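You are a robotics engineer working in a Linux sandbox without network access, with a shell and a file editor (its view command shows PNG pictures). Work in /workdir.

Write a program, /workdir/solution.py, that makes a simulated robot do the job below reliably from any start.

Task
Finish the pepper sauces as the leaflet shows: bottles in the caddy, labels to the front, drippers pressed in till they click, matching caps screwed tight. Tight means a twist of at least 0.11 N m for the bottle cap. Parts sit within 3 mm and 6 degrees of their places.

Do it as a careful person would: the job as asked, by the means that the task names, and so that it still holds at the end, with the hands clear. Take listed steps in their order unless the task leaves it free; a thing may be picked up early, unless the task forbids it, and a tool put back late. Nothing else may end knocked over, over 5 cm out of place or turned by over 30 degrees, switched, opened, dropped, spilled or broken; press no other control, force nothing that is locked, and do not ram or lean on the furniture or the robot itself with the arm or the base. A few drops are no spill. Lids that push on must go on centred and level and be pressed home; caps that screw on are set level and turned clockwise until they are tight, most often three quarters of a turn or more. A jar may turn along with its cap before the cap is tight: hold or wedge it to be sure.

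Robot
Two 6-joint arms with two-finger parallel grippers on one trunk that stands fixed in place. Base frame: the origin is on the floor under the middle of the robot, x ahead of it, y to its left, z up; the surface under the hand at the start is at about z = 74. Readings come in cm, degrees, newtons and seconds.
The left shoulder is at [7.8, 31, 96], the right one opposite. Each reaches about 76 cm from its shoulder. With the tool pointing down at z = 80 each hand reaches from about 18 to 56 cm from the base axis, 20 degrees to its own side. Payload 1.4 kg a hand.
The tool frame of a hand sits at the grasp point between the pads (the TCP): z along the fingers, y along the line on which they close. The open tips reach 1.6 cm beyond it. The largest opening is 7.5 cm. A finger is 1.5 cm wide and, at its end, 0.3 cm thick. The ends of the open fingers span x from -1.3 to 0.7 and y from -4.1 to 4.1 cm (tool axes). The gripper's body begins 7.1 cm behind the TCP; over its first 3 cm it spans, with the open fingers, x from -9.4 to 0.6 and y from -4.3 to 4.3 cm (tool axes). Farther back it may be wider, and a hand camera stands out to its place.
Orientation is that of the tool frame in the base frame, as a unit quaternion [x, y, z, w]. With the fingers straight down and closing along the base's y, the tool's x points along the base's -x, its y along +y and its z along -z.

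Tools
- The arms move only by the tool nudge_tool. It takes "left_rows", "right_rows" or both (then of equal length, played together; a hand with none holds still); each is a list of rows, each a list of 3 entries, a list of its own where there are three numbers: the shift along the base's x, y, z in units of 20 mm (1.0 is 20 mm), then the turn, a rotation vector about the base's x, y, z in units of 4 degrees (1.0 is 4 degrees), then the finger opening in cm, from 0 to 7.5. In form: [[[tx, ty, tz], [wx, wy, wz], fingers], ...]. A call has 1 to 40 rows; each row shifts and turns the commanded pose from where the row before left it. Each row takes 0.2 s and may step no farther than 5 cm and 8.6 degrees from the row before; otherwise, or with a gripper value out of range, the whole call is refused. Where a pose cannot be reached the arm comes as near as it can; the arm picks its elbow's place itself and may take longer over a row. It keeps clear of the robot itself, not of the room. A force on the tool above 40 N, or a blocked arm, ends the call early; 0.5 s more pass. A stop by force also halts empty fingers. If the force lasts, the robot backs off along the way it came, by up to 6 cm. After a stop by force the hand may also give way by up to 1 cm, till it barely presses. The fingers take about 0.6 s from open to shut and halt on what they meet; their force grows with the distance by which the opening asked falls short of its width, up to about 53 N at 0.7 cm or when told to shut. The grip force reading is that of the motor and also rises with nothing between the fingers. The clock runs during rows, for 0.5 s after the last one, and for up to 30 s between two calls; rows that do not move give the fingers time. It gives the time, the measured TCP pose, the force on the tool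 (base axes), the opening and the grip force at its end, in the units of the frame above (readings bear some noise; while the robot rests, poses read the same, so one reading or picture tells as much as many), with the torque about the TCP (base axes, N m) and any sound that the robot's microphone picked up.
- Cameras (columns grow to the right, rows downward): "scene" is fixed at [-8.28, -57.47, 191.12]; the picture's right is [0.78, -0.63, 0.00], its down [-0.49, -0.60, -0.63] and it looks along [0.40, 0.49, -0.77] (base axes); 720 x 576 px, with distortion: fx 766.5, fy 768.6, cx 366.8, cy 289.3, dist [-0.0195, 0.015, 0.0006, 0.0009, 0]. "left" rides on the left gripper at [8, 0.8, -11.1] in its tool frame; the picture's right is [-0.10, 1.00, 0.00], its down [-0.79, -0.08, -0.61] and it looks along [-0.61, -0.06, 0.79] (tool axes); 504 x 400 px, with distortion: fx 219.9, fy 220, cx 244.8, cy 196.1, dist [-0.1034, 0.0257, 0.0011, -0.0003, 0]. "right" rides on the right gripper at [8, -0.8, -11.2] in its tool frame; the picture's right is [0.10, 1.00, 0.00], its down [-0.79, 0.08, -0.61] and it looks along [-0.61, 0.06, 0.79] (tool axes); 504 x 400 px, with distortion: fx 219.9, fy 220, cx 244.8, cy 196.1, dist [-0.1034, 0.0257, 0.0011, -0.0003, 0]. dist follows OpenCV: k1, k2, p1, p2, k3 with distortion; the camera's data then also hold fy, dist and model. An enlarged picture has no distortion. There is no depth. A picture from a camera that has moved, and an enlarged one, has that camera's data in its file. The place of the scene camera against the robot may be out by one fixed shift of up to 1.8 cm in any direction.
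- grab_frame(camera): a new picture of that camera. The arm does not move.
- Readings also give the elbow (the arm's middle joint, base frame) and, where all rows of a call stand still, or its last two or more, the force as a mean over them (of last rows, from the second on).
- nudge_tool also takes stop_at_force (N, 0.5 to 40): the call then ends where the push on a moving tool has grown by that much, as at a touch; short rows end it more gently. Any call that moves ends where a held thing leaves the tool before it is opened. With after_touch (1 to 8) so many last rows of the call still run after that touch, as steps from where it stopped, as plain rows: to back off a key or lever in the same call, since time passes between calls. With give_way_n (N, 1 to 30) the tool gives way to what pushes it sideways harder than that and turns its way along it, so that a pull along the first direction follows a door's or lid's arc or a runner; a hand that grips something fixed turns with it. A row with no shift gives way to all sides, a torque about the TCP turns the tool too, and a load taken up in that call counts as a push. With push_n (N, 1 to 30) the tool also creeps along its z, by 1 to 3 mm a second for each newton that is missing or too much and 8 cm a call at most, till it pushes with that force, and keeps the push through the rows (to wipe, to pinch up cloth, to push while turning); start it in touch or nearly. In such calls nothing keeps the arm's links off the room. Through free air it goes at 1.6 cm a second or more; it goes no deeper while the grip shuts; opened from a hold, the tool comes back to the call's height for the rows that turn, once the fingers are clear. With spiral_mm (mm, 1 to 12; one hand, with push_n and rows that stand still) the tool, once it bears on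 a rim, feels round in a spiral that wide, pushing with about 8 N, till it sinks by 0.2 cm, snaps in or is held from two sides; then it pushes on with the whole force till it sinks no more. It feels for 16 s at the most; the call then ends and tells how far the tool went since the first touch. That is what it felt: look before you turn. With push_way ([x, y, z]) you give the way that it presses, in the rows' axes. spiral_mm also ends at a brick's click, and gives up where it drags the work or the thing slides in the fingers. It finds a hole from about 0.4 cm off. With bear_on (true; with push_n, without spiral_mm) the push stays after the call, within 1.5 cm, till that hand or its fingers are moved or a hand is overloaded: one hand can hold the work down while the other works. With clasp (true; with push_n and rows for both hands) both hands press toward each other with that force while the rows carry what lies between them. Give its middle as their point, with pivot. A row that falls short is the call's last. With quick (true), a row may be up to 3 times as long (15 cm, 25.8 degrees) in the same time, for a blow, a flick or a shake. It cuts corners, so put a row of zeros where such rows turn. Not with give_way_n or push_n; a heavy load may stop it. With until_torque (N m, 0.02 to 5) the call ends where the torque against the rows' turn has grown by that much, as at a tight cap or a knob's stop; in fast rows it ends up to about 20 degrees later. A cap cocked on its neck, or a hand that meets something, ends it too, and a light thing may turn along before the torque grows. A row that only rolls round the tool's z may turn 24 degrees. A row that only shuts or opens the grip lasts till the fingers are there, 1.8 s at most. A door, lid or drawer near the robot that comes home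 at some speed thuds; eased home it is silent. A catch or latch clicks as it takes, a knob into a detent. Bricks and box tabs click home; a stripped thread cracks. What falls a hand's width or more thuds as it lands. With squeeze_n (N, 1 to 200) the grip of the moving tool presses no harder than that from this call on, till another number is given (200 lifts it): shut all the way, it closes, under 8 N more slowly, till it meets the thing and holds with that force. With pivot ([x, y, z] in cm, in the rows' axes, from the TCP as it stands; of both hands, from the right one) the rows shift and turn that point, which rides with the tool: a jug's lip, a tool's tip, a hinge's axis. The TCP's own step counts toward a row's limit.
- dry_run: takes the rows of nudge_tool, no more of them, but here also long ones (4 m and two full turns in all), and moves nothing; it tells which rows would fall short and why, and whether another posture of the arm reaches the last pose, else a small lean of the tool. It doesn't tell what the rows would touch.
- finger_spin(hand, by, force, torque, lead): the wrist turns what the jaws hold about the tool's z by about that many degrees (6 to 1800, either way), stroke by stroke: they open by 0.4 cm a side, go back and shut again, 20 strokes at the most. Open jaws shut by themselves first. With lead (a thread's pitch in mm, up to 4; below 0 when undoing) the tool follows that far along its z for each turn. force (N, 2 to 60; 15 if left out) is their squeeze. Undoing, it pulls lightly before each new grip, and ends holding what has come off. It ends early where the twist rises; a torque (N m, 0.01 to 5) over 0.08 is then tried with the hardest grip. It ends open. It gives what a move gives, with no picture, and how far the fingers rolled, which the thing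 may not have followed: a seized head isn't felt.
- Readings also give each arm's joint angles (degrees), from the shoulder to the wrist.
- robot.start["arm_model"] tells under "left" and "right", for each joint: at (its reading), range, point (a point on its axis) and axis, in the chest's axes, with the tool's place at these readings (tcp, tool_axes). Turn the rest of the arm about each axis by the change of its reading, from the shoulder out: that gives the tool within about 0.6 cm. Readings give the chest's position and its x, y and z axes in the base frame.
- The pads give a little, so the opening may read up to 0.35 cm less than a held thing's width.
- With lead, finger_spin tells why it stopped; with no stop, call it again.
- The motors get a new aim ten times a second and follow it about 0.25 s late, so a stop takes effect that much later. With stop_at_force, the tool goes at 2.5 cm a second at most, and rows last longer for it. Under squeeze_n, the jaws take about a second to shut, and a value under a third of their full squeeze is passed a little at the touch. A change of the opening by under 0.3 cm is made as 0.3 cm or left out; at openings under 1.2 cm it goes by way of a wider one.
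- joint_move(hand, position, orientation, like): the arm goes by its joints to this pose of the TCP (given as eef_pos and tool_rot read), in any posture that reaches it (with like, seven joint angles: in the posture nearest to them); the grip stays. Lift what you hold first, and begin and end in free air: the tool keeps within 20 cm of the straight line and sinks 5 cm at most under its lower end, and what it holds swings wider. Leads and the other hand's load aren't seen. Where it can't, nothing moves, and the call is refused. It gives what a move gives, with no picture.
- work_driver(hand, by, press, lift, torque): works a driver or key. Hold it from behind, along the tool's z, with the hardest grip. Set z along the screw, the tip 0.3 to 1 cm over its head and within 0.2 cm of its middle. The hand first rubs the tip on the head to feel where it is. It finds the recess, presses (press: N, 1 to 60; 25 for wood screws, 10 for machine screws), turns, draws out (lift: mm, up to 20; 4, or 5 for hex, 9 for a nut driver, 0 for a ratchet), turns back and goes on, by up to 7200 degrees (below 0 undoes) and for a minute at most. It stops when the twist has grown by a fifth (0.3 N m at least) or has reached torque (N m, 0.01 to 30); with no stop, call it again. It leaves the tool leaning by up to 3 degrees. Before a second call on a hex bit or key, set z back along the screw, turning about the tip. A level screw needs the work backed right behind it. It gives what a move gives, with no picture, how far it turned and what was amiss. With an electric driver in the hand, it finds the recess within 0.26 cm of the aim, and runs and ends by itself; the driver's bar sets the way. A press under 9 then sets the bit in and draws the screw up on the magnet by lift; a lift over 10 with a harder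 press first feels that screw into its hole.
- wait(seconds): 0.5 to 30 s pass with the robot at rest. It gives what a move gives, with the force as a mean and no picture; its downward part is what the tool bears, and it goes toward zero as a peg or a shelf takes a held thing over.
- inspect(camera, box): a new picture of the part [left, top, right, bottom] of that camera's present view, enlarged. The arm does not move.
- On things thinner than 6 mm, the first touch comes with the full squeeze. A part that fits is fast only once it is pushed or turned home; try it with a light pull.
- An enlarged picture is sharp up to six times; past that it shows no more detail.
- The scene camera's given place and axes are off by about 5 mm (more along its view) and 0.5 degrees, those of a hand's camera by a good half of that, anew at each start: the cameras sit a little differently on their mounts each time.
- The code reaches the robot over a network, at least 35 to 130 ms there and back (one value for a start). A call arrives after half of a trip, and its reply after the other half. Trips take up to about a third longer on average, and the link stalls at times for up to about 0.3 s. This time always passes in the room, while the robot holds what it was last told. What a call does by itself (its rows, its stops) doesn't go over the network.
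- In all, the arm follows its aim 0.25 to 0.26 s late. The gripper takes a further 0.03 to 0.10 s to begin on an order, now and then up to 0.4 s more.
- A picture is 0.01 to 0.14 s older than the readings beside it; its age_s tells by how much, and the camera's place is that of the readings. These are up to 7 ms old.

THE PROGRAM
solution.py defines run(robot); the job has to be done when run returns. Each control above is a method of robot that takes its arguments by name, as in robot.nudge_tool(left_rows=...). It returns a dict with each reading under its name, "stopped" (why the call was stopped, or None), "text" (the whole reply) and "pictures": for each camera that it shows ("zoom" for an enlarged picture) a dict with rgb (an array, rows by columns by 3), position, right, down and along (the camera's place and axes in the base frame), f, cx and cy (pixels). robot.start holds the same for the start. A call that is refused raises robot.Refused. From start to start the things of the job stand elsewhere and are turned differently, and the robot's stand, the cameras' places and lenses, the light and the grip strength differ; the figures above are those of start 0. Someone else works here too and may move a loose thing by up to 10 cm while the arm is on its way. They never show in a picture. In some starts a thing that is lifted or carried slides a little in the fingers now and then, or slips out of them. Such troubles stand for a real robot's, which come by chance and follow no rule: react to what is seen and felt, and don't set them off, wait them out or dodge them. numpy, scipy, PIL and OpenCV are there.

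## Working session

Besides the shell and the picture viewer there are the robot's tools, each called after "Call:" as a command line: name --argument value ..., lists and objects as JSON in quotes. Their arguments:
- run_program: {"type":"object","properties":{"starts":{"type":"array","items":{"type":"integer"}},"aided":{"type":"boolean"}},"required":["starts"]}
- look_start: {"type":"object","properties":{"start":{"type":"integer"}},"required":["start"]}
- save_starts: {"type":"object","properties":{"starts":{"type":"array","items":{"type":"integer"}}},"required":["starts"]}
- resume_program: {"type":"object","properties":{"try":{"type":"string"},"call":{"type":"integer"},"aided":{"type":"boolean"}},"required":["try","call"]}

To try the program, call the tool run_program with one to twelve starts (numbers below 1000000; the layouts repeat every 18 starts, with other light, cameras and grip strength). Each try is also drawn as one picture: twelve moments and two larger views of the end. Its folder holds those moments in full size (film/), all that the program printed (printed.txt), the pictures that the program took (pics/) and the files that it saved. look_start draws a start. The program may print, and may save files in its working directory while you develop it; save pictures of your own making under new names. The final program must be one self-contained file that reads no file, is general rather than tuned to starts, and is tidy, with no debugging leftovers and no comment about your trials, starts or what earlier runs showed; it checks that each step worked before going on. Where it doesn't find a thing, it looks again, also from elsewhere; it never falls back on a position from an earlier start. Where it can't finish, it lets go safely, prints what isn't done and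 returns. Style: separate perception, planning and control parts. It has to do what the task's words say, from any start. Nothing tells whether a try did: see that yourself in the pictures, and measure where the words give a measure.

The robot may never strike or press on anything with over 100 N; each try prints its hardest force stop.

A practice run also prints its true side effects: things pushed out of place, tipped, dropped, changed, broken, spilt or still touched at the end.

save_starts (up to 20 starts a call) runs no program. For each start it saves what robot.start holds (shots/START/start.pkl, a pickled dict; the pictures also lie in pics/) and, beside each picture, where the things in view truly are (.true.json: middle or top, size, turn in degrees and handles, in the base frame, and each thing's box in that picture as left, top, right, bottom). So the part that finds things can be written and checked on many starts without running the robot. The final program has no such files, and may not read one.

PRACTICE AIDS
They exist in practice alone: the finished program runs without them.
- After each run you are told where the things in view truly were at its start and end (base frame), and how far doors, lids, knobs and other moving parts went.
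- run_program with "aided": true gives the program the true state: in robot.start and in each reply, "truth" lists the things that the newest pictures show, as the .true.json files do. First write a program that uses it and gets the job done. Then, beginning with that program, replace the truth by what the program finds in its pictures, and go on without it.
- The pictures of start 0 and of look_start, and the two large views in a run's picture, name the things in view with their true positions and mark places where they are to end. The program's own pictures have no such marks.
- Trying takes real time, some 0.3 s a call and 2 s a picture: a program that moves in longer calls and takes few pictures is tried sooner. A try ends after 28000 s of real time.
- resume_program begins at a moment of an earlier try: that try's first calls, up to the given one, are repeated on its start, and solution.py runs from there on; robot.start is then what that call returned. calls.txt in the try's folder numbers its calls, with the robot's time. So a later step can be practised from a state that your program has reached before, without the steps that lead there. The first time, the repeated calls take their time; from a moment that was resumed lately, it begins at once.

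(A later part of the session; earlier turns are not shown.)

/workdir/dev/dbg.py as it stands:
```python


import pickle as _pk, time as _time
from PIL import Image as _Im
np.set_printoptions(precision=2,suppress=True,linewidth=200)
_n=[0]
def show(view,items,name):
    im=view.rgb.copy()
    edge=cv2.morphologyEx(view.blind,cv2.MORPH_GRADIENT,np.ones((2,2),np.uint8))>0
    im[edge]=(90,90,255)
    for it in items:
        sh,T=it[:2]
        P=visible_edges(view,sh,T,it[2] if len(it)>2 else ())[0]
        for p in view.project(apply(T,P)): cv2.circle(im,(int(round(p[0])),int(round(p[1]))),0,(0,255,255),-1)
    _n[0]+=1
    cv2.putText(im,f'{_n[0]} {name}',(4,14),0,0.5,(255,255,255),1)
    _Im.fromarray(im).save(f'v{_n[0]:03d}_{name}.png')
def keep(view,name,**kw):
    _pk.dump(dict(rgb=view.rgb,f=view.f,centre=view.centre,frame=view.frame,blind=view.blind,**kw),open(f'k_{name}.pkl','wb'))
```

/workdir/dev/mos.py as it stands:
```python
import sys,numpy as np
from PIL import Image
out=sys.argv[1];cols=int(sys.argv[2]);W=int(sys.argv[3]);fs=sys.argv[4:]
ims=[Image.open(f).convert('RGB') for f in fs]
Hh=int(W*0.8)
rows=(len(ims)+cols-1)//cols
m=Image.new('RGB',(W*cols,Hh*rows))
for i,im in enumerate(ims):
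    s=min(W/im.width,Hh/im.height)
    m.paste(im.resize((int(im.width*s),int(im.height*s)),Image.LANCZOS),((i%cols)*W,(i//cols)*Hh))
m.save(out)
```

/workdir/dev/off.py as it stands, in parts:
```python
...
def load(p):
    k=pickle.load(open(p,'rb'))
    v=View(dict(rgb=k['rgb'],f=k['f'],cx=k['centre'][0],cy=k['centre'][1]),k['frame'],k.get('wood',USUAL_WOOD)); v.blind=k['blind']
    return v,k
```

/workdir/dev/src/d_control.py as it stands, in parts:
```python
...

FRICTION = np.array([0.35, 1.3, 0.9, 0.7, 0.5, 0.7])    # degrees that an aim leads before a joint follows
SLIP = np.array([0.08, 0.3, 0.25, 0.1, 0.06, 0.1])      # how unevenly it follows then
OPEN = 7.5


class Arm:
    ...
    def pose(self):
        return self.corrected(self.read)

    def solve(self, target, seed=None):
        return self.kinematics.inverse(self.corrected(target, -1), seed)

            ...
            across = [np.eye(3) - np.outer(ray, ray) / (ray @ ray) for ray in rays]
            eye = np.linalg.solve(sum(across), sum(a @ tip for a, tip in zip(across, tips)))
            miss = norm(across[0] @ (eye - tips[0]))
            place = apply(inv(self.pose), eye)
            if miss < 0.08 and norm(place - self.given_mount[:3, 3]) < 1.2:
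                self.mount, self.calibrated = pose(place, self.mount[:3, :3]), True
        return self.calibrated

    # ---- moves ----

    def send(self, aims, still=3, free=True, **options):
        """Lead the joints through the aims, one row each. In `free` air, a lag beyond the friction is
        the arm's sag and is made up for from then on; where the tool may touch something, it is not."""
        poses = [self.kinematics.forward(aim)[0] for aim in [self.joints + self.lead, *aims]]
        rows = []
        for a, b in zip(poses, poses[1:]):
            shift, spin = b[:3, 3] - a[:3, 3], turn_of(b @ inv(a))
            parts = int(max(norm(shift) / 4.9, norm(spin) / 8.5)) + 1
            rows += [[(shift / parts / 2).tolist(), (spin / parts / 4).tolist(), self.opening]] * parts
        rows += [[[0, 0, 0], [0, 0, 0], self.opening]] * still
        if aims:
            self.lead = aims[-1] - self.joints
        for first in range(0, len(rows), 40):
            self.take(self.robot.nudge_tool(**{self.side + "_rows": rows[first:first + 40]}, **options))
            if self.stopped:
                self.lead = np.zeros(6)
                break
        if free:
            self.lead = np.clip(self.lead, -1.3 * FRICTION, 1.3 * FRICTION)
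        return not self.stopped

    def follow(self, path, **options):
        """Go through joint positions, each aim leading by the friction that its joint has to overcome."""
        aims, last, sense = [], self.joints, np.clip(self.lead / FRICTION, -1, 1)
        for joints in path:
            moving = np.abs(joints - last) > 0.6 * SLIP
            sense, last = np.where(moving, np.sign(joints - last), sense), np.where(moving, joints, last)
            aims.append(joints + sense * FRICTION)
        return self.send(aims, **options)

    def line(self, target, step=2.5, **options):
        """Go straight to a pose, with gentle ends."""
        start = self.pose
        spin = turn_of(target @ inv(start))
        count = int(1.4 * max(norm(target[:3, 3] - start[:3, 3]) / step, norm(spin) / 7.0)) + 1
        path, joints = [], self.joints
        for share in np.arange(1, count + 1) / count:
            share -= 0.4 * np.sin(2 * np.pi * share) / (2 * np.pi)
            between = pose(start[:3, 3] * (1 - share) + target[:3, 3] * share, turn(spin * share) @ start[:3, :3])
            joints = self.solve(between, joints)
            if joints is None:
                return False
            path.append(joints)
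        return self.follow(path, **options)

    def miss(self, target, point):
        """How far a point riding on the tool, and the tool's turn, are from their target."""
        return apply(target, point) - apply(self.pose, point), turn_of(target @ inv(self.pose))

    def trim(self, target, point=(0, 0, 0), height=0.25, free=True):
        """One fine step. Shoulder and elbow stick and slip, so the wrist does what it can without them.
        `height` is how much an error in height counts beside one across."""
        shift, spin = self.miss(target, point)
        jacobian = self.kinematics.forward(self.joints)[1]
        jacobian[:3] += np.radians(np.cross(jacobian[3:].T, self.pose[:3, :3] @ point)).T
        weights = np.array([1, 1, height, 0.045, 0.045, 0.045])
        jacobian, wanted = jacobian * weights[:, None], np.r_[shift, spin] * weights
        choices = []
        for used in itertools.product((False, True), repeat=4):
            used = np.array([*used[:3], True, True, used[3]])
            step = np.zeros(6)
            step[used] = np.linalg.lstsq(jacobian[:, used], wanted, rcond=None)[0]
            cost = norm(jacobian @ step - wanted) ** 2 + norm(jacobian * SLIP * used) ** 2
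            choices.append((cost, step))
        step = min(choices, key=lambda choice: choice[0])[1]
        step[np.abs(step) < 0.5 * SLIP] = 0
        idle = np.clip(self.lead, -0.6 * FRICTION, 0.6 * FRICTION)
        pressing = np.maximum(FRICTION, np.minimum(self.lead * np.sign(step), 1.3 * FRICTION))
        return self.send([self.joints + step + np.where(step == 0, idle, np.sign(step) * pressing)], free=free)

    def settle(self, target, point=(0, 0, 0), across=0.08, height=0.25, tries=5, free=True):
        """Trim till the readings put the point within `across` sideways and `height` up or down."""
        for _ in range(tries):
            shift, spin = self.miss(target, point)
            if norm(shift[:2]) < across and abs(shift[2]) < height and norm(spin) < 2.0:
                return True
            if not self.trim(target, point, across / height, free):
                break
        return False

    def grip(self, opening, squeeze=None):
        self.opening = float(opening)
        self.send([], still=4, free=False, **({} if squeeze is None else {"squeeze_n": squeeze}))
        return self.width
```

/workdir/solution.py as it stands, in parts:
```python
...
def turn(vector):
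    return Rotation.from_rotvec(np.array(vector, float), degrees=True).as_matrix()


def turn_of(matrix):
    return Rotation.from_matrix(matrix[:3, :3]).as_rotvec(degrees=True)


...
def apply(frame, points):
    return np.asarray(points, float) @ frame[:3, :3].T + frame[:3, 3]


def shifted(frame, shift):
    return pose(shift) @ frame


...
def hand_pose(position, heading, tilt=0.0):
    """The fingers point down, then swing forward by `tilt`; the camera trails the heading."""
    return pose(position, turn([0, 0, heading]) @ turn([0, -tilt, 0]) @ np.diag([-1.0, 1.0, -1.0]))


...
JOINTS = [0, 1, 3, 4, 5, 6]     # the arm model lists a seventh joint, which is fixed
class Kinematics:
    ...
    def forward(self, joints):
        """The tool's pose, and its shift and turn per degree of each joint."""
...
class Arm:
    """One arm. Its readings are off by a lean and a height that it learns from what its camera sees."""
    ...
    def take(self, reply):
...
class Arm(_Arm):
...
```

Call:
resume_program --try "008_start16" --call 51 --aided true

```text
start 16: the program ran to its end; ended at 158 s after 78 calls; force stops 0; side effects: none; picture: runs/011_start16/film.png
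truly, at the start (base frame, cm): sauce caddy middle [32.9, -1.3, 76.0], turned -83.0 degrees; pepper sauce bottle middle [44.8, 16.2, 79.9], turned 134.0 degrees; pepper sauce bottle middle [43.4, 32.8, 79.9], turned -161.0 degrees; pepper sauce bottle middle [23.2, 14.4, 79.9], turned -98.0 degrees; dripper middle [26.9, -20.2, 76.0], turned -75.0 degrees; bottle cap middle [50.7, -29.3, 75.7], turned -90.0 degrees; dripper middle [28.2, -25.0, 76.0], turned -75.0 degrees; bottle cap middle [50.1, -16.6, 75.7], turned -84.0 degrees; dripper middle [29.5, -29.8, 76.0], turned -75.0 degrees; bottle cap middle [38.0, -32.9, 75.7], turned -113.0 degrees; dripper rest middle [28.2, -25.0, 74.8], turned -75.0 degrees; measuring cup middle [25.0, -61.0, 93.6], turned -90.0 degrees; leaflet middle [66.6, -22.0, 87.3], turned 90.0 degrees; rice jar middle [36.5, -63.0, 99.2], turned -80.0 degrees
truly, at the end (base frame, cm): sauce caddy middle [32.9, -1.3, 76.0], turned -83.0 degrees; pepper sauce bottle middle [44.8, 16.2, 79.9], turned 134.0 degrees; pepper sauce bottle middle [32.9, -1.3, 80.9], turned -173.0 degrees; pepper sauce bottle middle [23.2, 14.4, 79.9], turned -98.0 degrees; dripper middle [27.1, -20.1, 76.0], turned -75.0 degrees; bottle cap middle [50.7, -29.3, 75.7], turned -90.0 degrees; dripper middle [32.9, -1.3, 87.4], turned -18.0 degrees; bottle cap middle [50.1, -16.6, 75.7], turned -84.0 degrees; dripper middle [29.7, -29.8, 76.0], turned -75.0 degrees; bottle cap middle [38.0, -32.9, 75.7], turned -113.0 degrees; dripper rest middle [28.4, -24.9, 74.8], turned -75.0 degrees; leaflet middle [66.6, -22.0, 87.3], turned 90.0 degrees; leaflet middle [65.6, 26.9, 87.3], turned -90.0 degrees
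18]
8 held share 0.85 144 moved [ 0.02  0.04 -0.  ] tilt 0.6
   held [-0.04  0.8  -0.22] [-0.11 -0.02  0.45]
9 neck share 0.82 249 moved [ 0.11  0.25 -0.45] tilt 0.5
   truth [-0.1  -0.1   3.05] 1 ([32.9, -1.2, 80.9], -173.0, 0, [75.0, 86.8]) vision [-0.1  -0.15  3.29] [ 0.48 -0.35  1.02] []
10 held share 0.82 151 moved [ 0.   -0.01 -0.  ] tilt 0.4
   held [-0.03  0.79 -0.22] [-0.12 -0.22  0.45]
11 neck share 0.83 225 moved [-0.08 -0.02  0.05] tilt 0.6
   truth [0.1  0.1  1.15] 1 ([32.9, -1.2, 80.9], -173.0, 0, [75.0, 86.8]) vision [0.12 0.05 1.4 ] [0.36 0.37 0.29] []
12 held share 0.80 152 moved [-0.02 -0.03  0.05] tilt 0.1
   held [-0.03  0.76 -0.17] [-0.31 -0.38  0.48]
13 neck share 0.82 214 moved [ 0.01  0.07 -0.05] tilt 0.7
   truth [0.   0.   1.05] 1 ([32.9, -1.2, 80.9], -173.0, 0, [75.0, 86.8]) vision [ 0.   -0.08  1.37] [0.68 0.41 0.72] []
   truth [0.   0.1  0.95] 1 ([32.9, -1.2, 80.9], -173.0, 0, [75.0, 86.8]) vision [-0.01 -0.01  1.3 ] [0.77 0.35 0.31] []
   truth [0.1  0.3  0.75] 1 ([32.9, -1.2, 80.9], -173.0, 0, [75.0, 86.8]) vision [0.14 0.12 1.18] [ 0.4 -0.1  1.6] ['stopped in row 7 (right hand): the force on the tool changed by as much as was asked; the commanded pose now l']
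   truth [0.1  0.3  0.75] 1 ([32.9, -1.2, 80.9], -173.0, 0, [75.0, 86.8]) vision [0.14 0.18 1.11] [1.46 1.1  4.23] []
   truth [0.1  0.3  0.75] 2 ([32.9, -1.2, 80.9], -173.0, 0, [75.0, 86.8]) vision [0.14 0.19 1.06] [2.47 1.76 8.4 ] []
   truth [0.1  0.3  0.75] 2 ([32.9, -1.2, 80.9], -173.0, 0, [75.0, 86.8]) vision [0.12 0.21 0.99] [ 2.02  1.34 11.57] []
   truth [0.1  0.3  0.75] 3 ([32.9, -1.2, 80.9], -173.0, 0, [75.0, 86.8]) vision [0.12 0.25 0.9 ] [ 1.47  0.58 15.47] []
   truth [-0.3  -0.2   0.45] 33 ([32.9, -1.2, 80.9], -173.0, 0, [75.0, 86.8]) vision [-0.28 -0.21  0.15] [ 0.47 -0.94 17.86] []
   truth [-0.3  -0.2   0.45] 33 ([32.9, -1.2, 80.9], -173.0, 0, [75.0, 86.8]) vision [-0.26 -0.14 -0.05] [ 0.26 -1.08 23.8 ] []
   truth [0.   0.   0.15] 0 ([32.9, -1.3, 80.9], -173.0, 0, [75.0, 86.8]) vision [ 0.24  0.29 -3.15] [ 0.38 -1.13 15.4 ] []
  go True False [-0.02 -0.01  2.07] [-0.74  0.71 -0.02] -> [0.08 0.24 1.72] [-0.7   0.59 -0.02] stopped in row 4 (right hand): the held thing left the tool; the commanded pose is now the measured one
   truth [0.   0.   0.15] 0 ([32.9, -1.3, 80.9], -173.0, 0, [75.0, 86.8]) vision [ 0.18  0.08 -2.85] [3.14 2.49 0.35] ['stopped in row 4 (right hand): the held thing left the tool; the commanded pose is now the measured one']
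MARK
```

```bash
cd /workdir; head -18 runs/011_start16/printed.txt | cut -c1-200; tail -3 runs/011_start16/calls.txt; python3 dev/mos.py /tmp/m.png 4 400 $(ls runs/011_start16/v0*.png | sed -n '4,7p;11p;13,17p')
```

```text
1 rest score 0.60 share 1.00 204 at [ 28.31 -24.28  73.98] yaw -78.3 tilt 1.0 err [-1.46  0.53 -0.03  0.3 ]
  go True False [0.34 0.03 0.05] [-0.02  0.17  0.44] -> [-0.01 -0.06  0.23] [-0.25  1.3   0.09] 
2 rest score 0.00 share 0.99 244 at [ 28.17 -24.45  74.  ] yaw -78.3 tilt 0.4 err [-2.07  0.78 -0.05  0.31]
3 d share 0.92 280 moved [ 0.03 -0.11 -0.09] tilt 0.2
(array([ 0.7 ,  0.16, -0.14]), array([ 0.06, -0.83,  0.26]))
4 d share 0.93 285 moved [ 0.17 -0.09 -0.06] tilt 0.3
grip 1.86 []
5 held share 0.91 201 moved [-0.    0.09 -0.01] tilt 0.5
   held [-0.03  0.8  -0.19] [ 0.76 -0.05  0.43]
lift [-0.23 -0.05  3.13] [-0.23  0.21 -1.7 ] 1.86 []
6 held share 0.85 189 moved [-0.05 -0.02 -0.03] tilt 0.5
   held [-0.02  0.75 -0.22] [-0.23 -0.38  0.45]
7 cad score 0.64 share 0.85 461 at [32.36 -0.35 74.15] yaw -86.6 tilt 0.4 err [-2.32  1.12  0.02  0.18]
8 held share 0.85 144 moved [ 0.02  0.04 -0.  ] tilt 0.6
   held [-0.04  0.8  -0.22] [-0.11 -0.02  0.45]
9 neck share 0.82 249 moved [ 0.11  0.25 -0.45] tilt 0.5
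   truth [-0.1  -0.1   3.05] 1 ([32.9, -1.2, 80.9], -173.0, 0, [75.0, 86.8]) vision [-0.1  -0.15  3.29] [ 0.48 -0.35  1.02] []
10 held share 0.82 151 moved [ 0.   -0.01 -0.  ] tilt 0.4
127 155.8 s nudge_tool
128 155.9 s inspect
129 157.7 s wait
```

View /tmp/m.png

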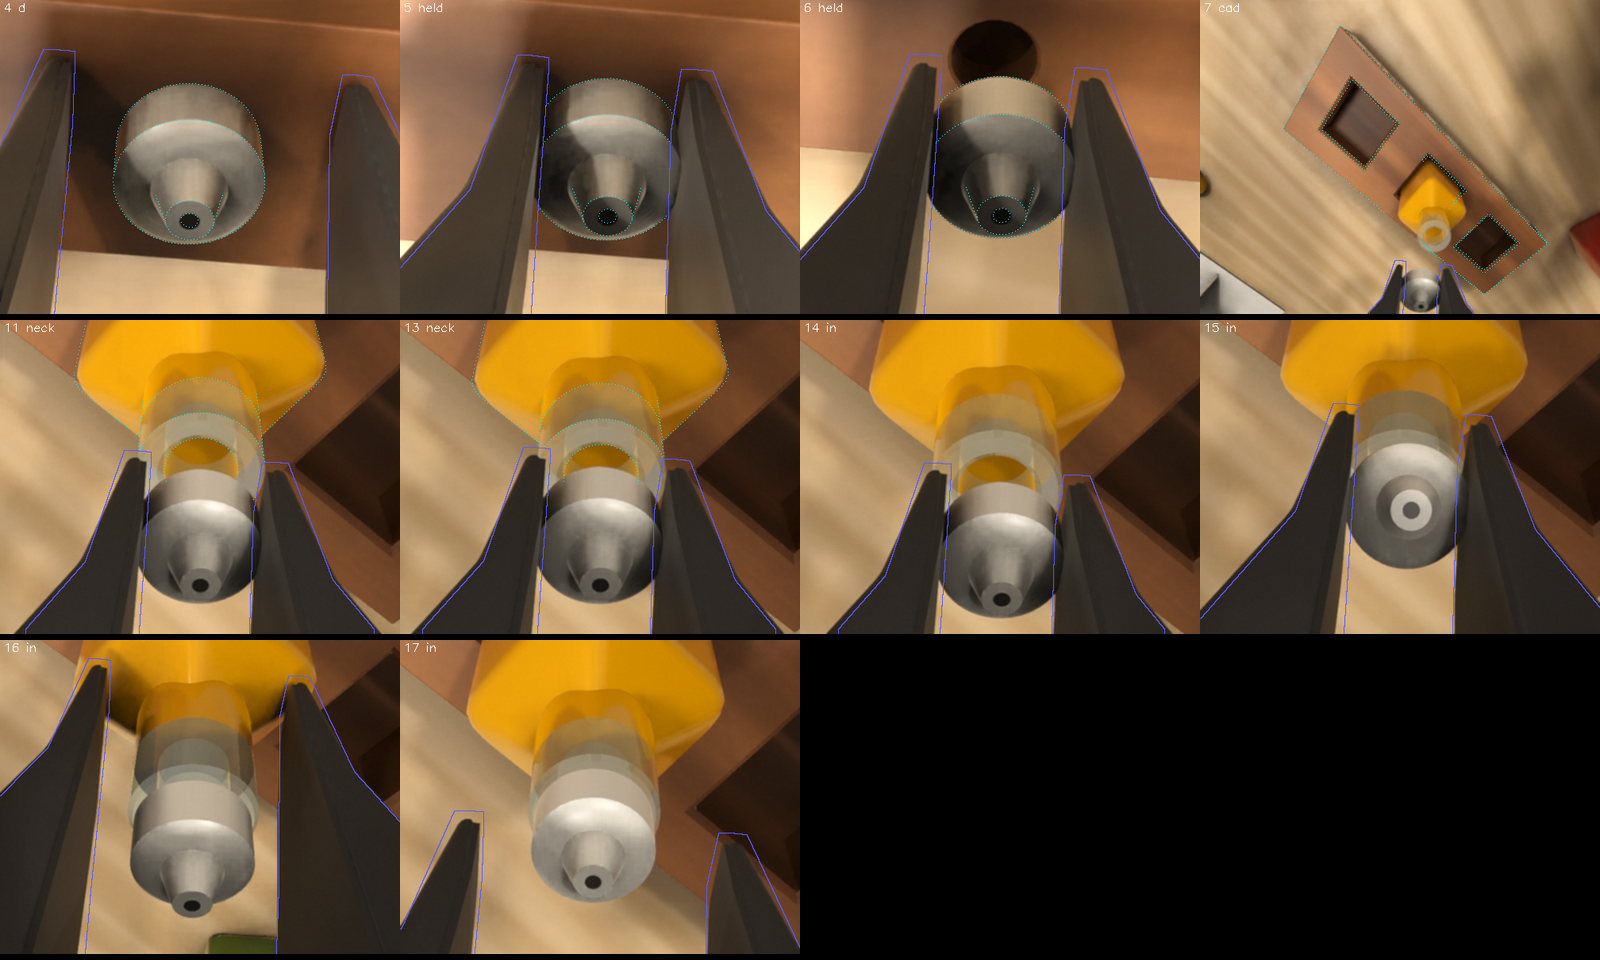

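```bash
cd /workdir/dev; cat > an6.py <<'E'
import pickle,numpy as np
from PIL import Image,ImageDraw
np.set_printoptions(precision=2,suppress=True,linewidth=200)
im=Image.new('RGB',(1500,1000),'white'); dr=ImageDraw.Draw(im)
r=0
for run in ('009_start16','009_start52'):
  D=pickle.load(open(f'../runs/{run}/lead.pkl','rb'))
  for side in ('right','left'):
    d=[x for x in D if x['side']==side]
    lead=np.array([x['qc']-x['q'] for x in d]); q=np.array([x['q'] for x in d]); dq=np.diff(q,axis=0); lead=lead[1:]
    out=[]
    for j in range(6):
        m=np.abs(dq[:,j])>.15; s=np.sign(dq[m,j])
        A=np.c_[s,np.ones(m.sum())]; c=np.linalg.lstsq(A,lead[m,j],rcond=None)[0]
        out.append('%.2f±%.2f'%(c[0],np.std(lead[m,j]-A@c)))
        ox,oy=125+250*j,125+250*r
        dr.line([ox-120,oy,ox+120,oy],'gray'); dr.line([ox,oy-120,ox,oy+120],'gray')
        for k in (-1,1): dr.line([ox-120,oy-55*k,ox+120,oy-55*k],(220,220,220))
        for a,b in zip(dq[:,j],lead[:,j]-c[1]):
            x,y=ox+np.sign(a)*np.sqrt(abs(a))*25,oy-b*55; dr.ellipse([x-2,y-2,x+2,y+2],'blue')
    print(run,side,out); r+=1
im.save('/tmp/m.png')
E
python3 an6.py
```

```text
009_start16 right ['0.39±0.18', '0.98±0.35', '0.72±0.32', '0.57±0.23', '0.51±0.20', '0.51±0.24']
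009_start16 left ['0.40±0.17', '0.86±0.18', '0.87±0.46', '0.62±0.37', '0.51±0.27', '0.63±0.26']
009_start52 right ['0.39±0.19', '0.96±0.30', '0.76±0.34', '0.65±0.25', '0.55±0.21', '0.50±0.24']
009_start52 left ['0.35±0.19', '0.82±0.25', '0.88±0.50', '0.62±0.38', '0.47±0.21', '0.55±0.28']
```

View /tmp/m.png

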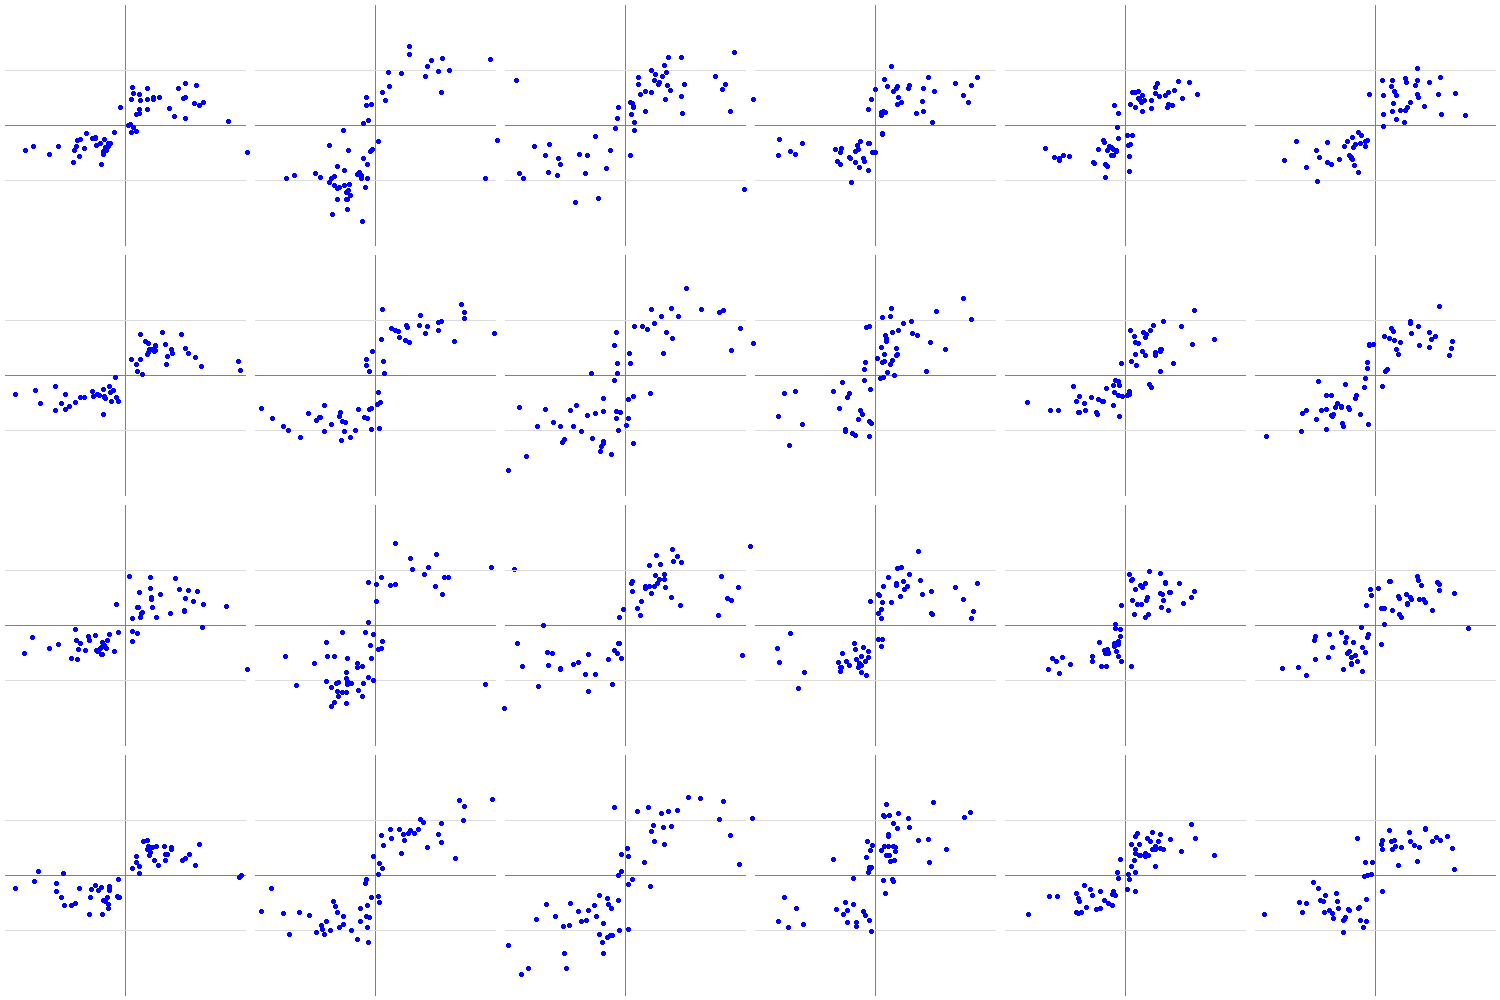

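```bash
cd /workdir/dev; cat > e10.py <<'E'
def run(robot):
    L=Arm(robot,'left');R=Arm(robot,'right')
    R.line(hand_pose([36,-8,100],30,10)); L.line(hand_pose([30,30,100],0,0))
    R.line(hand_pose([36,-8,92],30,10)); L.line(hand_pose([30,30,92],0,0))
    data={a.side:[] for a in (L,R)}
    aim={a.side:a.joints+a.lead for a in (L,R)}
    def step(d,still=2):
        rows={}
        for a in (L,R):
            A=a.kinematics.forward(aim[a.side])[0]; aim[a.side]=aim[a.side]+d; B=a.kinematics.forward(aim[a.side])[0]
            rows[a.side+'_rows']=[[((B-A)[:3,3]/2).tolist(),(turn_of(B@inv(A))/4).tolist(),7.5]]+[[[0,0,0],[0,0,0],7.5]]*still
        rep=robot.nudge_tool(**rows)
        for a in (L,R):
            a.take(rep); data[a.side].append(np.r_[aim[a.side],a.joints,np.array(rep[a.side+'_joint angles'])[JOINTS],a.force,a.torque])
    for s,n in ((.1,35),(-.1,50),(.3,16),(-.3,16),(.6,8),(-.6,8)):
        for i in range(n): step(np.ones(6)*s*[1,1,-1,1,1,1])
    _pk.dump(data,open('steps.pkl','wb'))
E
cat src/[a-d]_*.py dbg.py xlib.py e10.py > ../solution.py
cat > an7.py <<'E'
import pickle,numpy as np,sys
from PIL import Image,ImageDraw
im=Image.new('RGB',(1600,1200),'white'); dr=ImageDraw.Draw(im)
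D=pickle.load(open(sys.argv[1],'rb'))
for c,side in enumerate(D):
    d=np.array(D[side])
    for j in range(6):
        ox,oy=10+800*c,100+200*j
        m=d[:,j].mean()
        dr.line([ox,oy,ox+780,oy],'gray')
        for k in (-1,1): dr.line([ox,oy-35*k,ox+780,oy-35*k],(220,220,220))
        for y,col in ((d[:,j]-m,'green'),(d[:,6+j]-m,'blue'),((d[:,j]-d[:,6+j])*2,'red')):
            dr.line([(ox+i*780/len(y),oy-35*v) for i,v in enumerate(y)],col)
im.save('/tmp/m.png')
E
```

```text
(no output)
```

Call:
run_program --starts '[16]' --aided true

```text
start 16: the program ran to its end; ended at 170 s after 137 calls; force stops 0; side effects: none; picture: runs/012_start16/film.png
truly, at the start (base frame, cm): sauce caddy middle [32.9, -1.3, 76.0], turned -83.0 degrees; pepper sauce bottle middle [44.8, 16.2, 79.9], turned 134.0 degrees; pepper sauce bottle middle [43.4, 32.8, 79.9], turned -161.0 degrees; pepper sauce bottle middle [23.2, 14.4, 79.9], turned -98.0 degrees; dripper middle [26.9, -20.2, 76.0], turned -75.0 degrees; bottle cap middle [50.7, -29.3, 75.7], turned -90.0 degrees; dripper middle [28.2, -25.0, 76.0], turned -75.0 degrees; bottle cap middle [50.1, -16.6, 75.7], turned -84.0 degrees; dripper middle [29.5, -29.8, 76.0], turned -75.0 degrees; bottle cap middle [38.0, -32.9, 75.7], turned -113.0 degrees; dripper rest middle [28.2, -25.0, 74.8], turned -75.0 degrees; measuring cup middle [25.0, -61.0, 93.6], turned -90.0 degrees; leaflet middle [66.6, -22.0, 87.3], turned 90.0 degrees; rice jar middle [36.5, -63.0, 99.2], turned -80.0 degrees
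truly, at the end (base frame, cm): sauce caddy middle [32.9, -1.3, 76.0], turned -83.0 degrees; pepper sauce bottle middle [44.8, 16.2, 79.9], turned 134.0 degrees; pepper sauce bottle middle [43.4, 32.8, 79.9], turned -161.0 degrees; pepper sauce bottle middle [23.2, 14.4, 79.9], turned -98.0 degrees; dripper middle [26.9, -20.2, 76.0], turned -75.0 degrees; bottle cap middle [50.7, -29.3, 75.7], turned -90.0 degrees; dripper middle [28.2, -25.0, 76.0], turned -75.0 degrees; bottle cap middle [50.1, -16.6, 75.7], turned -84.0 degrees; dripper middle [29.5, -29.8, 76.0], turned -75.0 degrees; bottle cap middle [38.0, -32.9, 75.7], turned -113.0 degrees; dripper rest middle [28.2, -25.0, 74.8], turned -75.0 degrees; leaflet middle [66.6, -22.0, 87.3], turned 90.0 degrees; leaflet middle [65.6, 26.9, 87.3], turned -90.0 degrees
```

```bash
cd /workdir/dev; python3 an7.py ../runs/012_start16/steps.pkl
```

```text
(no output)
```

View /tmp/m.png

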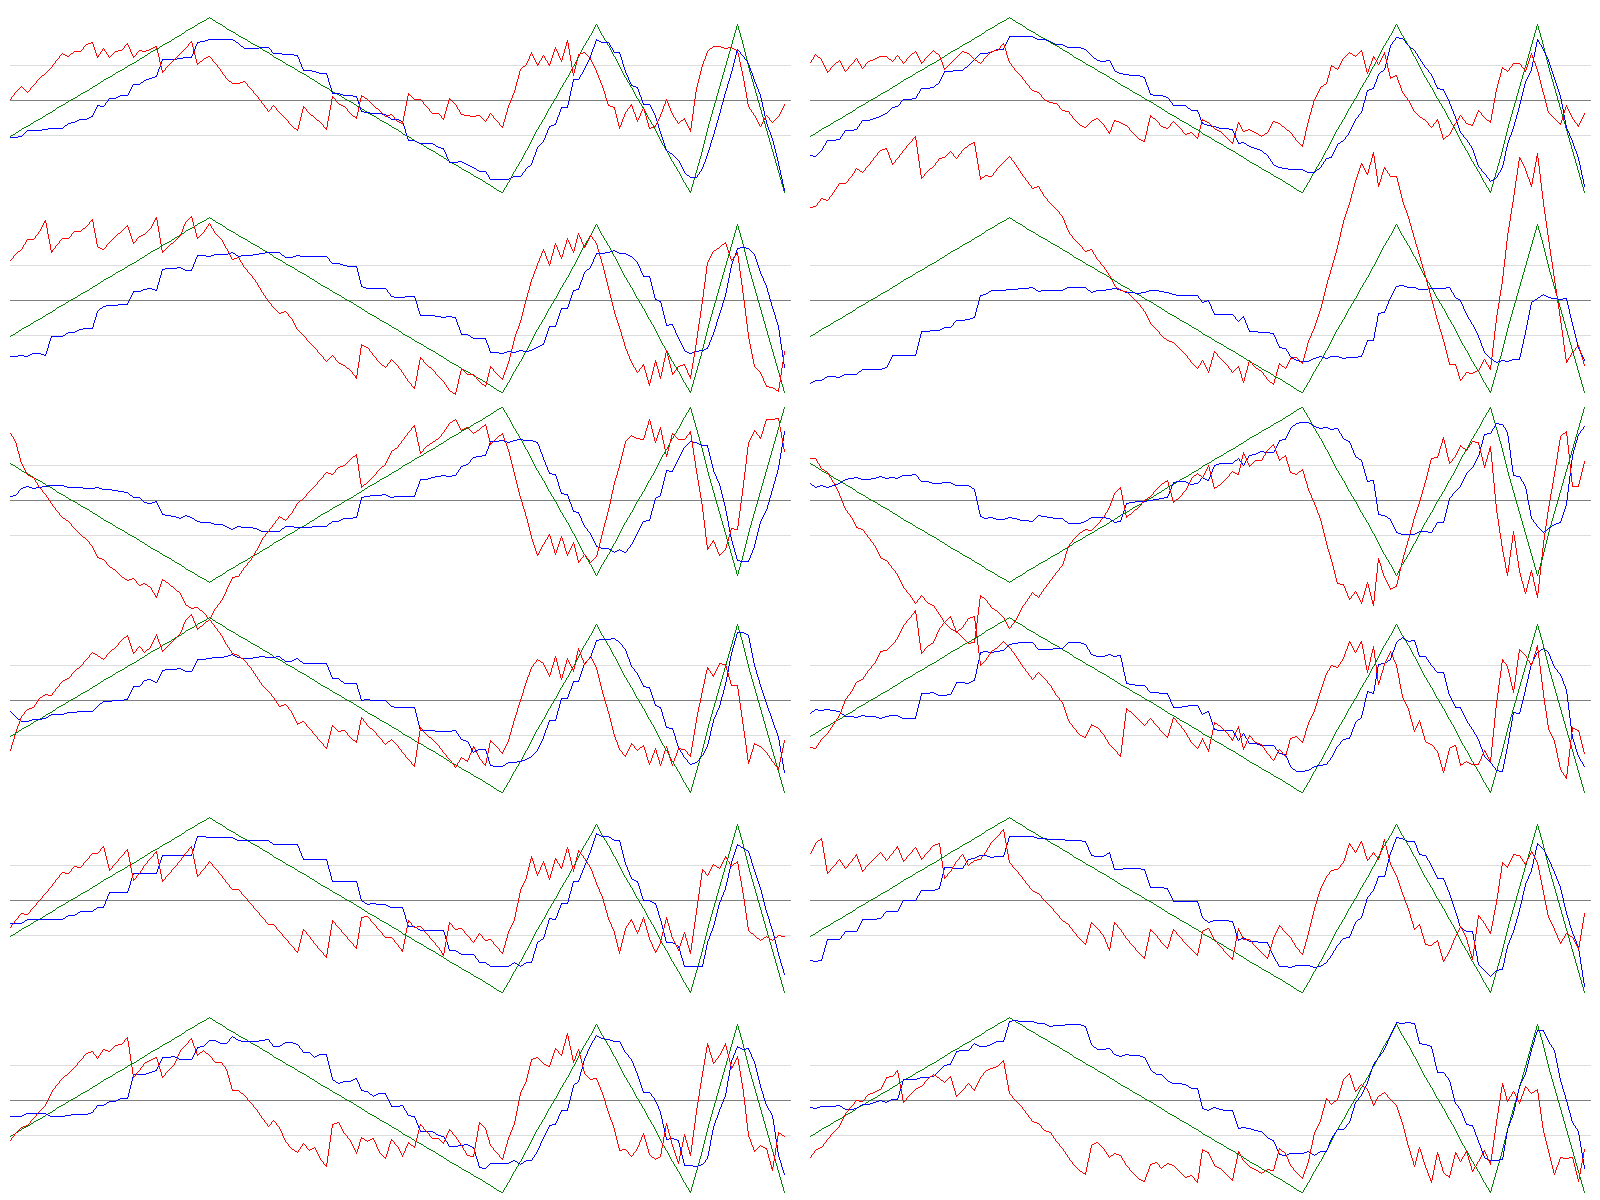

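```bash
cd /workdir/dev; python3 - <<'E'
p='src/d_control.py'; s=open(p).read()
a=s.index('    # ---- moves ----')
s=s[:a]+'''    # ---- moves ----

    def send(self, aims, sense=None, still=3, **options):
        """Lead the joints through the aims, one row each. `sense` tells which way the joints then
        run through free air: what they lag beyond their friction is sag, and is made up for from then on."""
        start = self.joints
        poses = [self.kinematics.forward(aim)[0] for aim in [start + self.lead, *aims]]
        rows = []
        for a, b in zip(poses, poses[1:]):
            shift, spin = b[:3, 3] - a[:3, 3], turn_of(b @ inv(a))
            parts = int(max(norm(shift) / 4.9, norm(spin) / 8.5)) + 1
            rows += [[(shift / parts / 2).tolist(), (spin / parts / 4).tolist(), self.opening]] * parts
        rows += [[[0, 0, 0], [0, 0, 0], self.opening]] * still
        if aims:
            self.lead = aims[-1] - start
        for first in range(0, len(rows), 40):
            self.take(self.robot.nudge_tool(**{self.side + "_rows": rows[first:first + 40]}, **options))
            if self.stopped:
                self.lead = np.zeros(6)
                return False
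        if sense is not None:
            moved = (sense != 0) & (np.abs(self.joints - start) > 0.3)
            self.lead = np.clip(self.lead + 0.6 * moved * (sense * FRICTION - self.lead), -1.7 * FRICTION, 1.7 * FRICTION)
        return True

    def follow(self, path, free=True, **options):
        """Go through joint positions, each aim leading by the friction that its joint has to overcome."""
        aims, last, sense, run = [], self.joints, np.clip(self.lead / FRICTION, -0.6, 0.6), np.zeros(6)
        for joints in path:
            step = np.where(np.abs(joints - last) > SLIP, joints - last, 0)
            run = np.where(step * run < 0, step, run + step)
            sense, last = np.where(step != 0, np.sign(step), sense), last + step
            aims.append(last + sense * FRICTION)
        aims[-1] = aims[-1] + (path[-1] - last) * (run != 0)
        return self.send(aims, np.sign(run) * (np.abs(run) > 0.8) if free else None, **options)

    def line(self, target, step=2.5, **options):
        """Go straight to a pose, with gentle ends."""
        start = self.pose
        spin = turn_of(target @ inv(start))
        count = int(1.4 * max(norm(target[:3, 3] - start[:3, 3]) / step, norm(spin) / 7.0)) + 1
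        path, joints = [], self.joints
        for share in np.arange(1, count + 1) / count:
            share -= 0.4 * np.sin(2 * np.pi * share) / (2 * np.pi)
            between = pose(start[:3, 3] * (1 - share) + target[:3, 3] * share, turn(spin * share) @ start[:3, :3])
            joints = self.solve(between, joints)
            if joints is None:
                return False
            path.append(joints)
        return self.follow(path, **options)

    def miss(self, target, point):
        """How far a point riding on the tool, and the tool's turn, are from their target."""
        return apply(target, point) - apply(self.pose, point), turn_of(target @ inv(self.pose))

    def jacobian(self, point):
        jacobian = self.kinematics.forward(self.joints)[1]
        jacobian[:3] += np.radians(np.cross(jacobian[3:].T, self.pose[:3, :3] @ point)).T
        return jacobian

    def jog(self, step, free=True, **options):
        """Move some joints a little; the others are eased, so that no jolt shakes them loose."""
        sense = np.sign(step)
        urge = np.maximum(FRICTION + np.abs(step), np.minimum(self.lead * sense, 1.7 * FRICTION) + np.maximum(np.abs(step), 0.2))
        aim = self.joints + np.where(step == 0, np.clip(self.lead, -0.3 * FRICTION, 0.3 * FRICTION), sense * urge)
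        start = self.joints + self.lead
        count = int(np.abs(step).max() / 0.6) + 1
        first = aim - step * (1 - 1 / count)
        aims = [first + (aim - first) * k / max(count - 1, 1) for k in range(count)]
        return self.send(aims, sense if free else None, **options)

    def trim(self, target, point=(0, 0, 0), height=0.25, free=True):
        """One fine step, by as few joints as will do, for each of them sticks and slips.
        `height` is how much an error in height counts beside one across."""
        weights = np.array([1, 1, height, 0.045, 0.045, 0.045])
        jacobian, wanted = self.jacobian(point) * weights[:, None], np.concatenate(self.miss(target, point)) * weights
        choices = []
        for used in itertools.product((False, True), repeat=6):
            step, used = np.zeros(6), np.array(used)
            step[used] = np.linalg.lstsq(jacobian[:, used], wanted, rcond=None)[0]
            if used.any():
                choices.append((norm(jacobian @ step - wanted) ** 2 + norm(jacobian * SLIP * used) ** 2, step))
        return self.jog(min(choices, key=lambda choice: choice[0])[1], free)

    def settle(self, target, point=(0, 0, 0), across=0.08, height=0.25, tries=8, free=True):
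        """Trim till the readings put the point within `across` sideways and `height` up or down."""
        for self.trims in range(tries + 1):
            shift, spin = self.miss(target, point)
            if norm(shift[:2]) < across and abs(shift[2]) < height and norm(spin) < 2.0:
                return True
            if self.trims == tries or not self.trim(target, point, across / height, free):
                break
        return False

    def arc(self, point):
        """Where a point riding on the tool goes for each cm that the shoulder alone lowers it."""
        way = self.jacobian(point)[:3, SHOULDER]
        return way / -way[2]

    def lower(self, depth, point=(0, 0, 0), **options):
        """Lower by the shoulder alone: with the other joints at rest, the path is a sure one."""
        step = np.zeros(6)
        step[SHOULDER] = -depth / self.jacobian(point)[2, SHOULDER]
        return self.jog(step, **options)

    def grip(self, opening, squeeze=None):
        self.opening = float(opening)
        self.send([], still=4, **({} if squeeze is None else {"squeeze_n": squeeze}))
        return self.width
'''
s=s.replace("FRICTION = np.array([0.35, 1.3, 0.9, 0.7, 0.5, 0.7])  ","FRICTION = np.array([0.4, 1.0, 0.85, 0.62, 0.5, 0.52])")
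s=s.replace("SLIP = np.array([0.08, 0.3, 0.25, 0.1, 0.06, 0.1])    ","SLIP = np.array([0.15, 0.25, 0.3, 0.2, 0.18, 0.2])    ")
s=s.replace("OPEN = 7.5\n","SHOULDER, OPEN = 1, 7.5\n")
open(p,'w').write(s)
E
cat > e11.py <<'E'
def run(robot):
    L=Arm(robot,'left');R=Arm(robot,'right')
    rng=np.random.default_rng(1)
    R.line(hand_pose([30,-30,100],0,0)); L.line(hand_pose([28,35,100],0,0))
    P=np.array([0,0,2.5])
    for name,c,h,t in (('mid',[36,-4,92],30,5),('near',[22,-35,81],0,0),('far',[48,-12,90],15,20)):
        R.line(shifted(hand_pose(c,h,t),[0,0,8]))
        first=[];n=[];dev=[]
        for i in range(10):
            T=shifted(hand_pose(c,h,t),rng.uniform(-1,1,3))
            R.line(shifted(T,[0,0,3])); R.line(T,step=1); first.append(R.miss(T,P)[0])
            ok=R.settle(T,P,across=.07,tries=12); n.append(R.trims if ok else -1)
            a=R.arc(P); p=apply(R.pose,P); R.lower(.8,P); d=apply(R.pose,P)-p
            dev.append(np.r_[(d+a*d[2])[:2],d[2]])
        print(name,'arc',a,'first mean',np.mean(first,0),'sd',np.std(first,0),'trims',n); print(np.array(dev).T)
        R.line(shifted(hand_pose(c,h,t),[0,0,8])); R.line(hand_pose([30,-25,100],0,0))
E
cat src/[a-d]_*.py dbg.py xlib.py e11.py > ../solution.py
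```

```text
(no output)
```

Call:
run_program --starts '[16]' --aided true

```text
start 16: the program ran to its end; ended at 383 s after 219 calls; force stops 0; side effects: none; picture: runs/013_start16/film.png
truly, at the start (base frame, cm): sauce caddy middle [32.9, -1.3, 76.0], turned -83.0 degrees; pepper sauce bottle middle [44.8, 16.2, 79.9], turned 134.0 degrees; pepper sauce bottle middle [43.4, 32.8, 79.9], turned -161.0 degrees; pepper sauce bottle middle [23.2, 14.4, 79.9], turned -98.0 degrees; dripper middle [26.9, -20.2, 76.0], turned -75.0 degrees; bottle cap middle [50.7, -29.3, 75.7], turned -90.0 degrees; dripper middle [28.2, -25.0, 76.0], turned -75.0 degrees; bottle cap middle [50.1, -16.6, 75.7], turned -84.0 degrees; dripper middle [29.5, -29.8, 76.0], turned -75.0 degrees; bottle cap middle [38.0, -32.9, 75.7], turned -113.0 degrees; dripper rest middle [28.2, -25.0, 74.8], turned -75.0 degrees; measuring cup middle [25.0, -61.0, 93.6], turned -90.0 degrees; leaflet middle [66.6, -22.0, 87.3], turned 90.0 degrees; rice jar middle [36.5, -63.0, 99.2], turned -80.0 degrees
truly, at the end (base frame, cm): sauce caddy middle [32.9, -1.3, 76.0], turned -83.0 degrees; pepper sauce bottle middle [44.8, 16.2, 79.9], turned 134.0 degrees; pepper sauce bottle middle [43.4, 32.8, 79.9], turned -161.0 degrees; pepper sauce bottle middle [23.2, 14.4, 79.9], turned -98.0 degrees; dripper middle [26.9, -20.2, 76.0], turned -75.0 degrees; bottle cap middle [50.7, -29.3, 75.7], turned -90.0 degrees; dripper middle [28.2, -25.0, 76.0], turned -75.0 degrees; bottle cap middle [50.1, -16.6, 75.7], turned -84.0 degrees; dripper middle [29.5, -29.8, 76.0], turned -75.0 degrees; bottle cap middle [38.0, -32.9, 75.7], turned -113.0 degrees; dripper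 rest middle [28.2, -25.0, 74.8], turned -75.0 degrees; measuring cup middle [25.0, -61.0, 93.6], turned -90.0 degrees; rice jar middle [36.5, -63.0, 99.2], turned -80.0 degrees; leaflet middle [65.6, 26.9, 87.3], turned -90.0 degrees; leaflet middle [66.6, -22.0, 87.3], turned 90.0 degrees
mid arc [-0.11 -0.09 -1.  ] first mean [0.07 0.07 0.25] sd [0.08 0.09 0.12] trims [3, 9, 1, 1, 4, 8, 9, 3, 1, 12]
[[ 0.    0.02 -0.08  0.01 -0.01  0.01 -0.02  0.05  0.02 -0.  ]
 [-0.02  0.03 -0.07 -0.02 -0.04 -0.05  0.01 -0.02 -0.05 -0.09]
 [-0.47 -0.35 -1.16 -0.13 -0.81 -0.75 -0.53 -0.38 -0.88 -0.98]]
near arc [-1.12  0.22 -1.  ] first mean [0.29 0.05 0.19] sd [0.12 0.05 0.11] trims [8, 1, 3, -1, 3, 3, 11, 1, 4, 3]
[[-0.11 -0.09 -0.14 -0.2  -0.11 -0.15 -0.1  -0.14 -0.1  -0.08]
 [ 0.06 -0.02  0.01  0.03 -0.04 -0.06 -0.04 -0.04  0.   -0.05]
 [-0.82 -0.77 -0.78 -0.76 -0.88 -0.84 -0.86 -0.71 -0.86 -0.85]]
far arc [-0.19 -0.08 -1.  ] first mean [ 0.08 -0.    0.05] sd [0.12 0.15 0.21] trims [0, 1, 1, 2, 0, 1, 1, 7, 2, 3]
[[-0.   -0.    0.12  0.01 -0.07  0.04 -0.02  0.02 -0.02 -0.03]
 [-0.03 -0.02  0.04 -0.02 -0.02 -0.01 -0.03  0.01 -0.03  0.04]
 [-0.45 -0.95 -0.58 -0.64 -1.12 -0.44 -0.66 -0.34 -1.21 -0.72]]
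```

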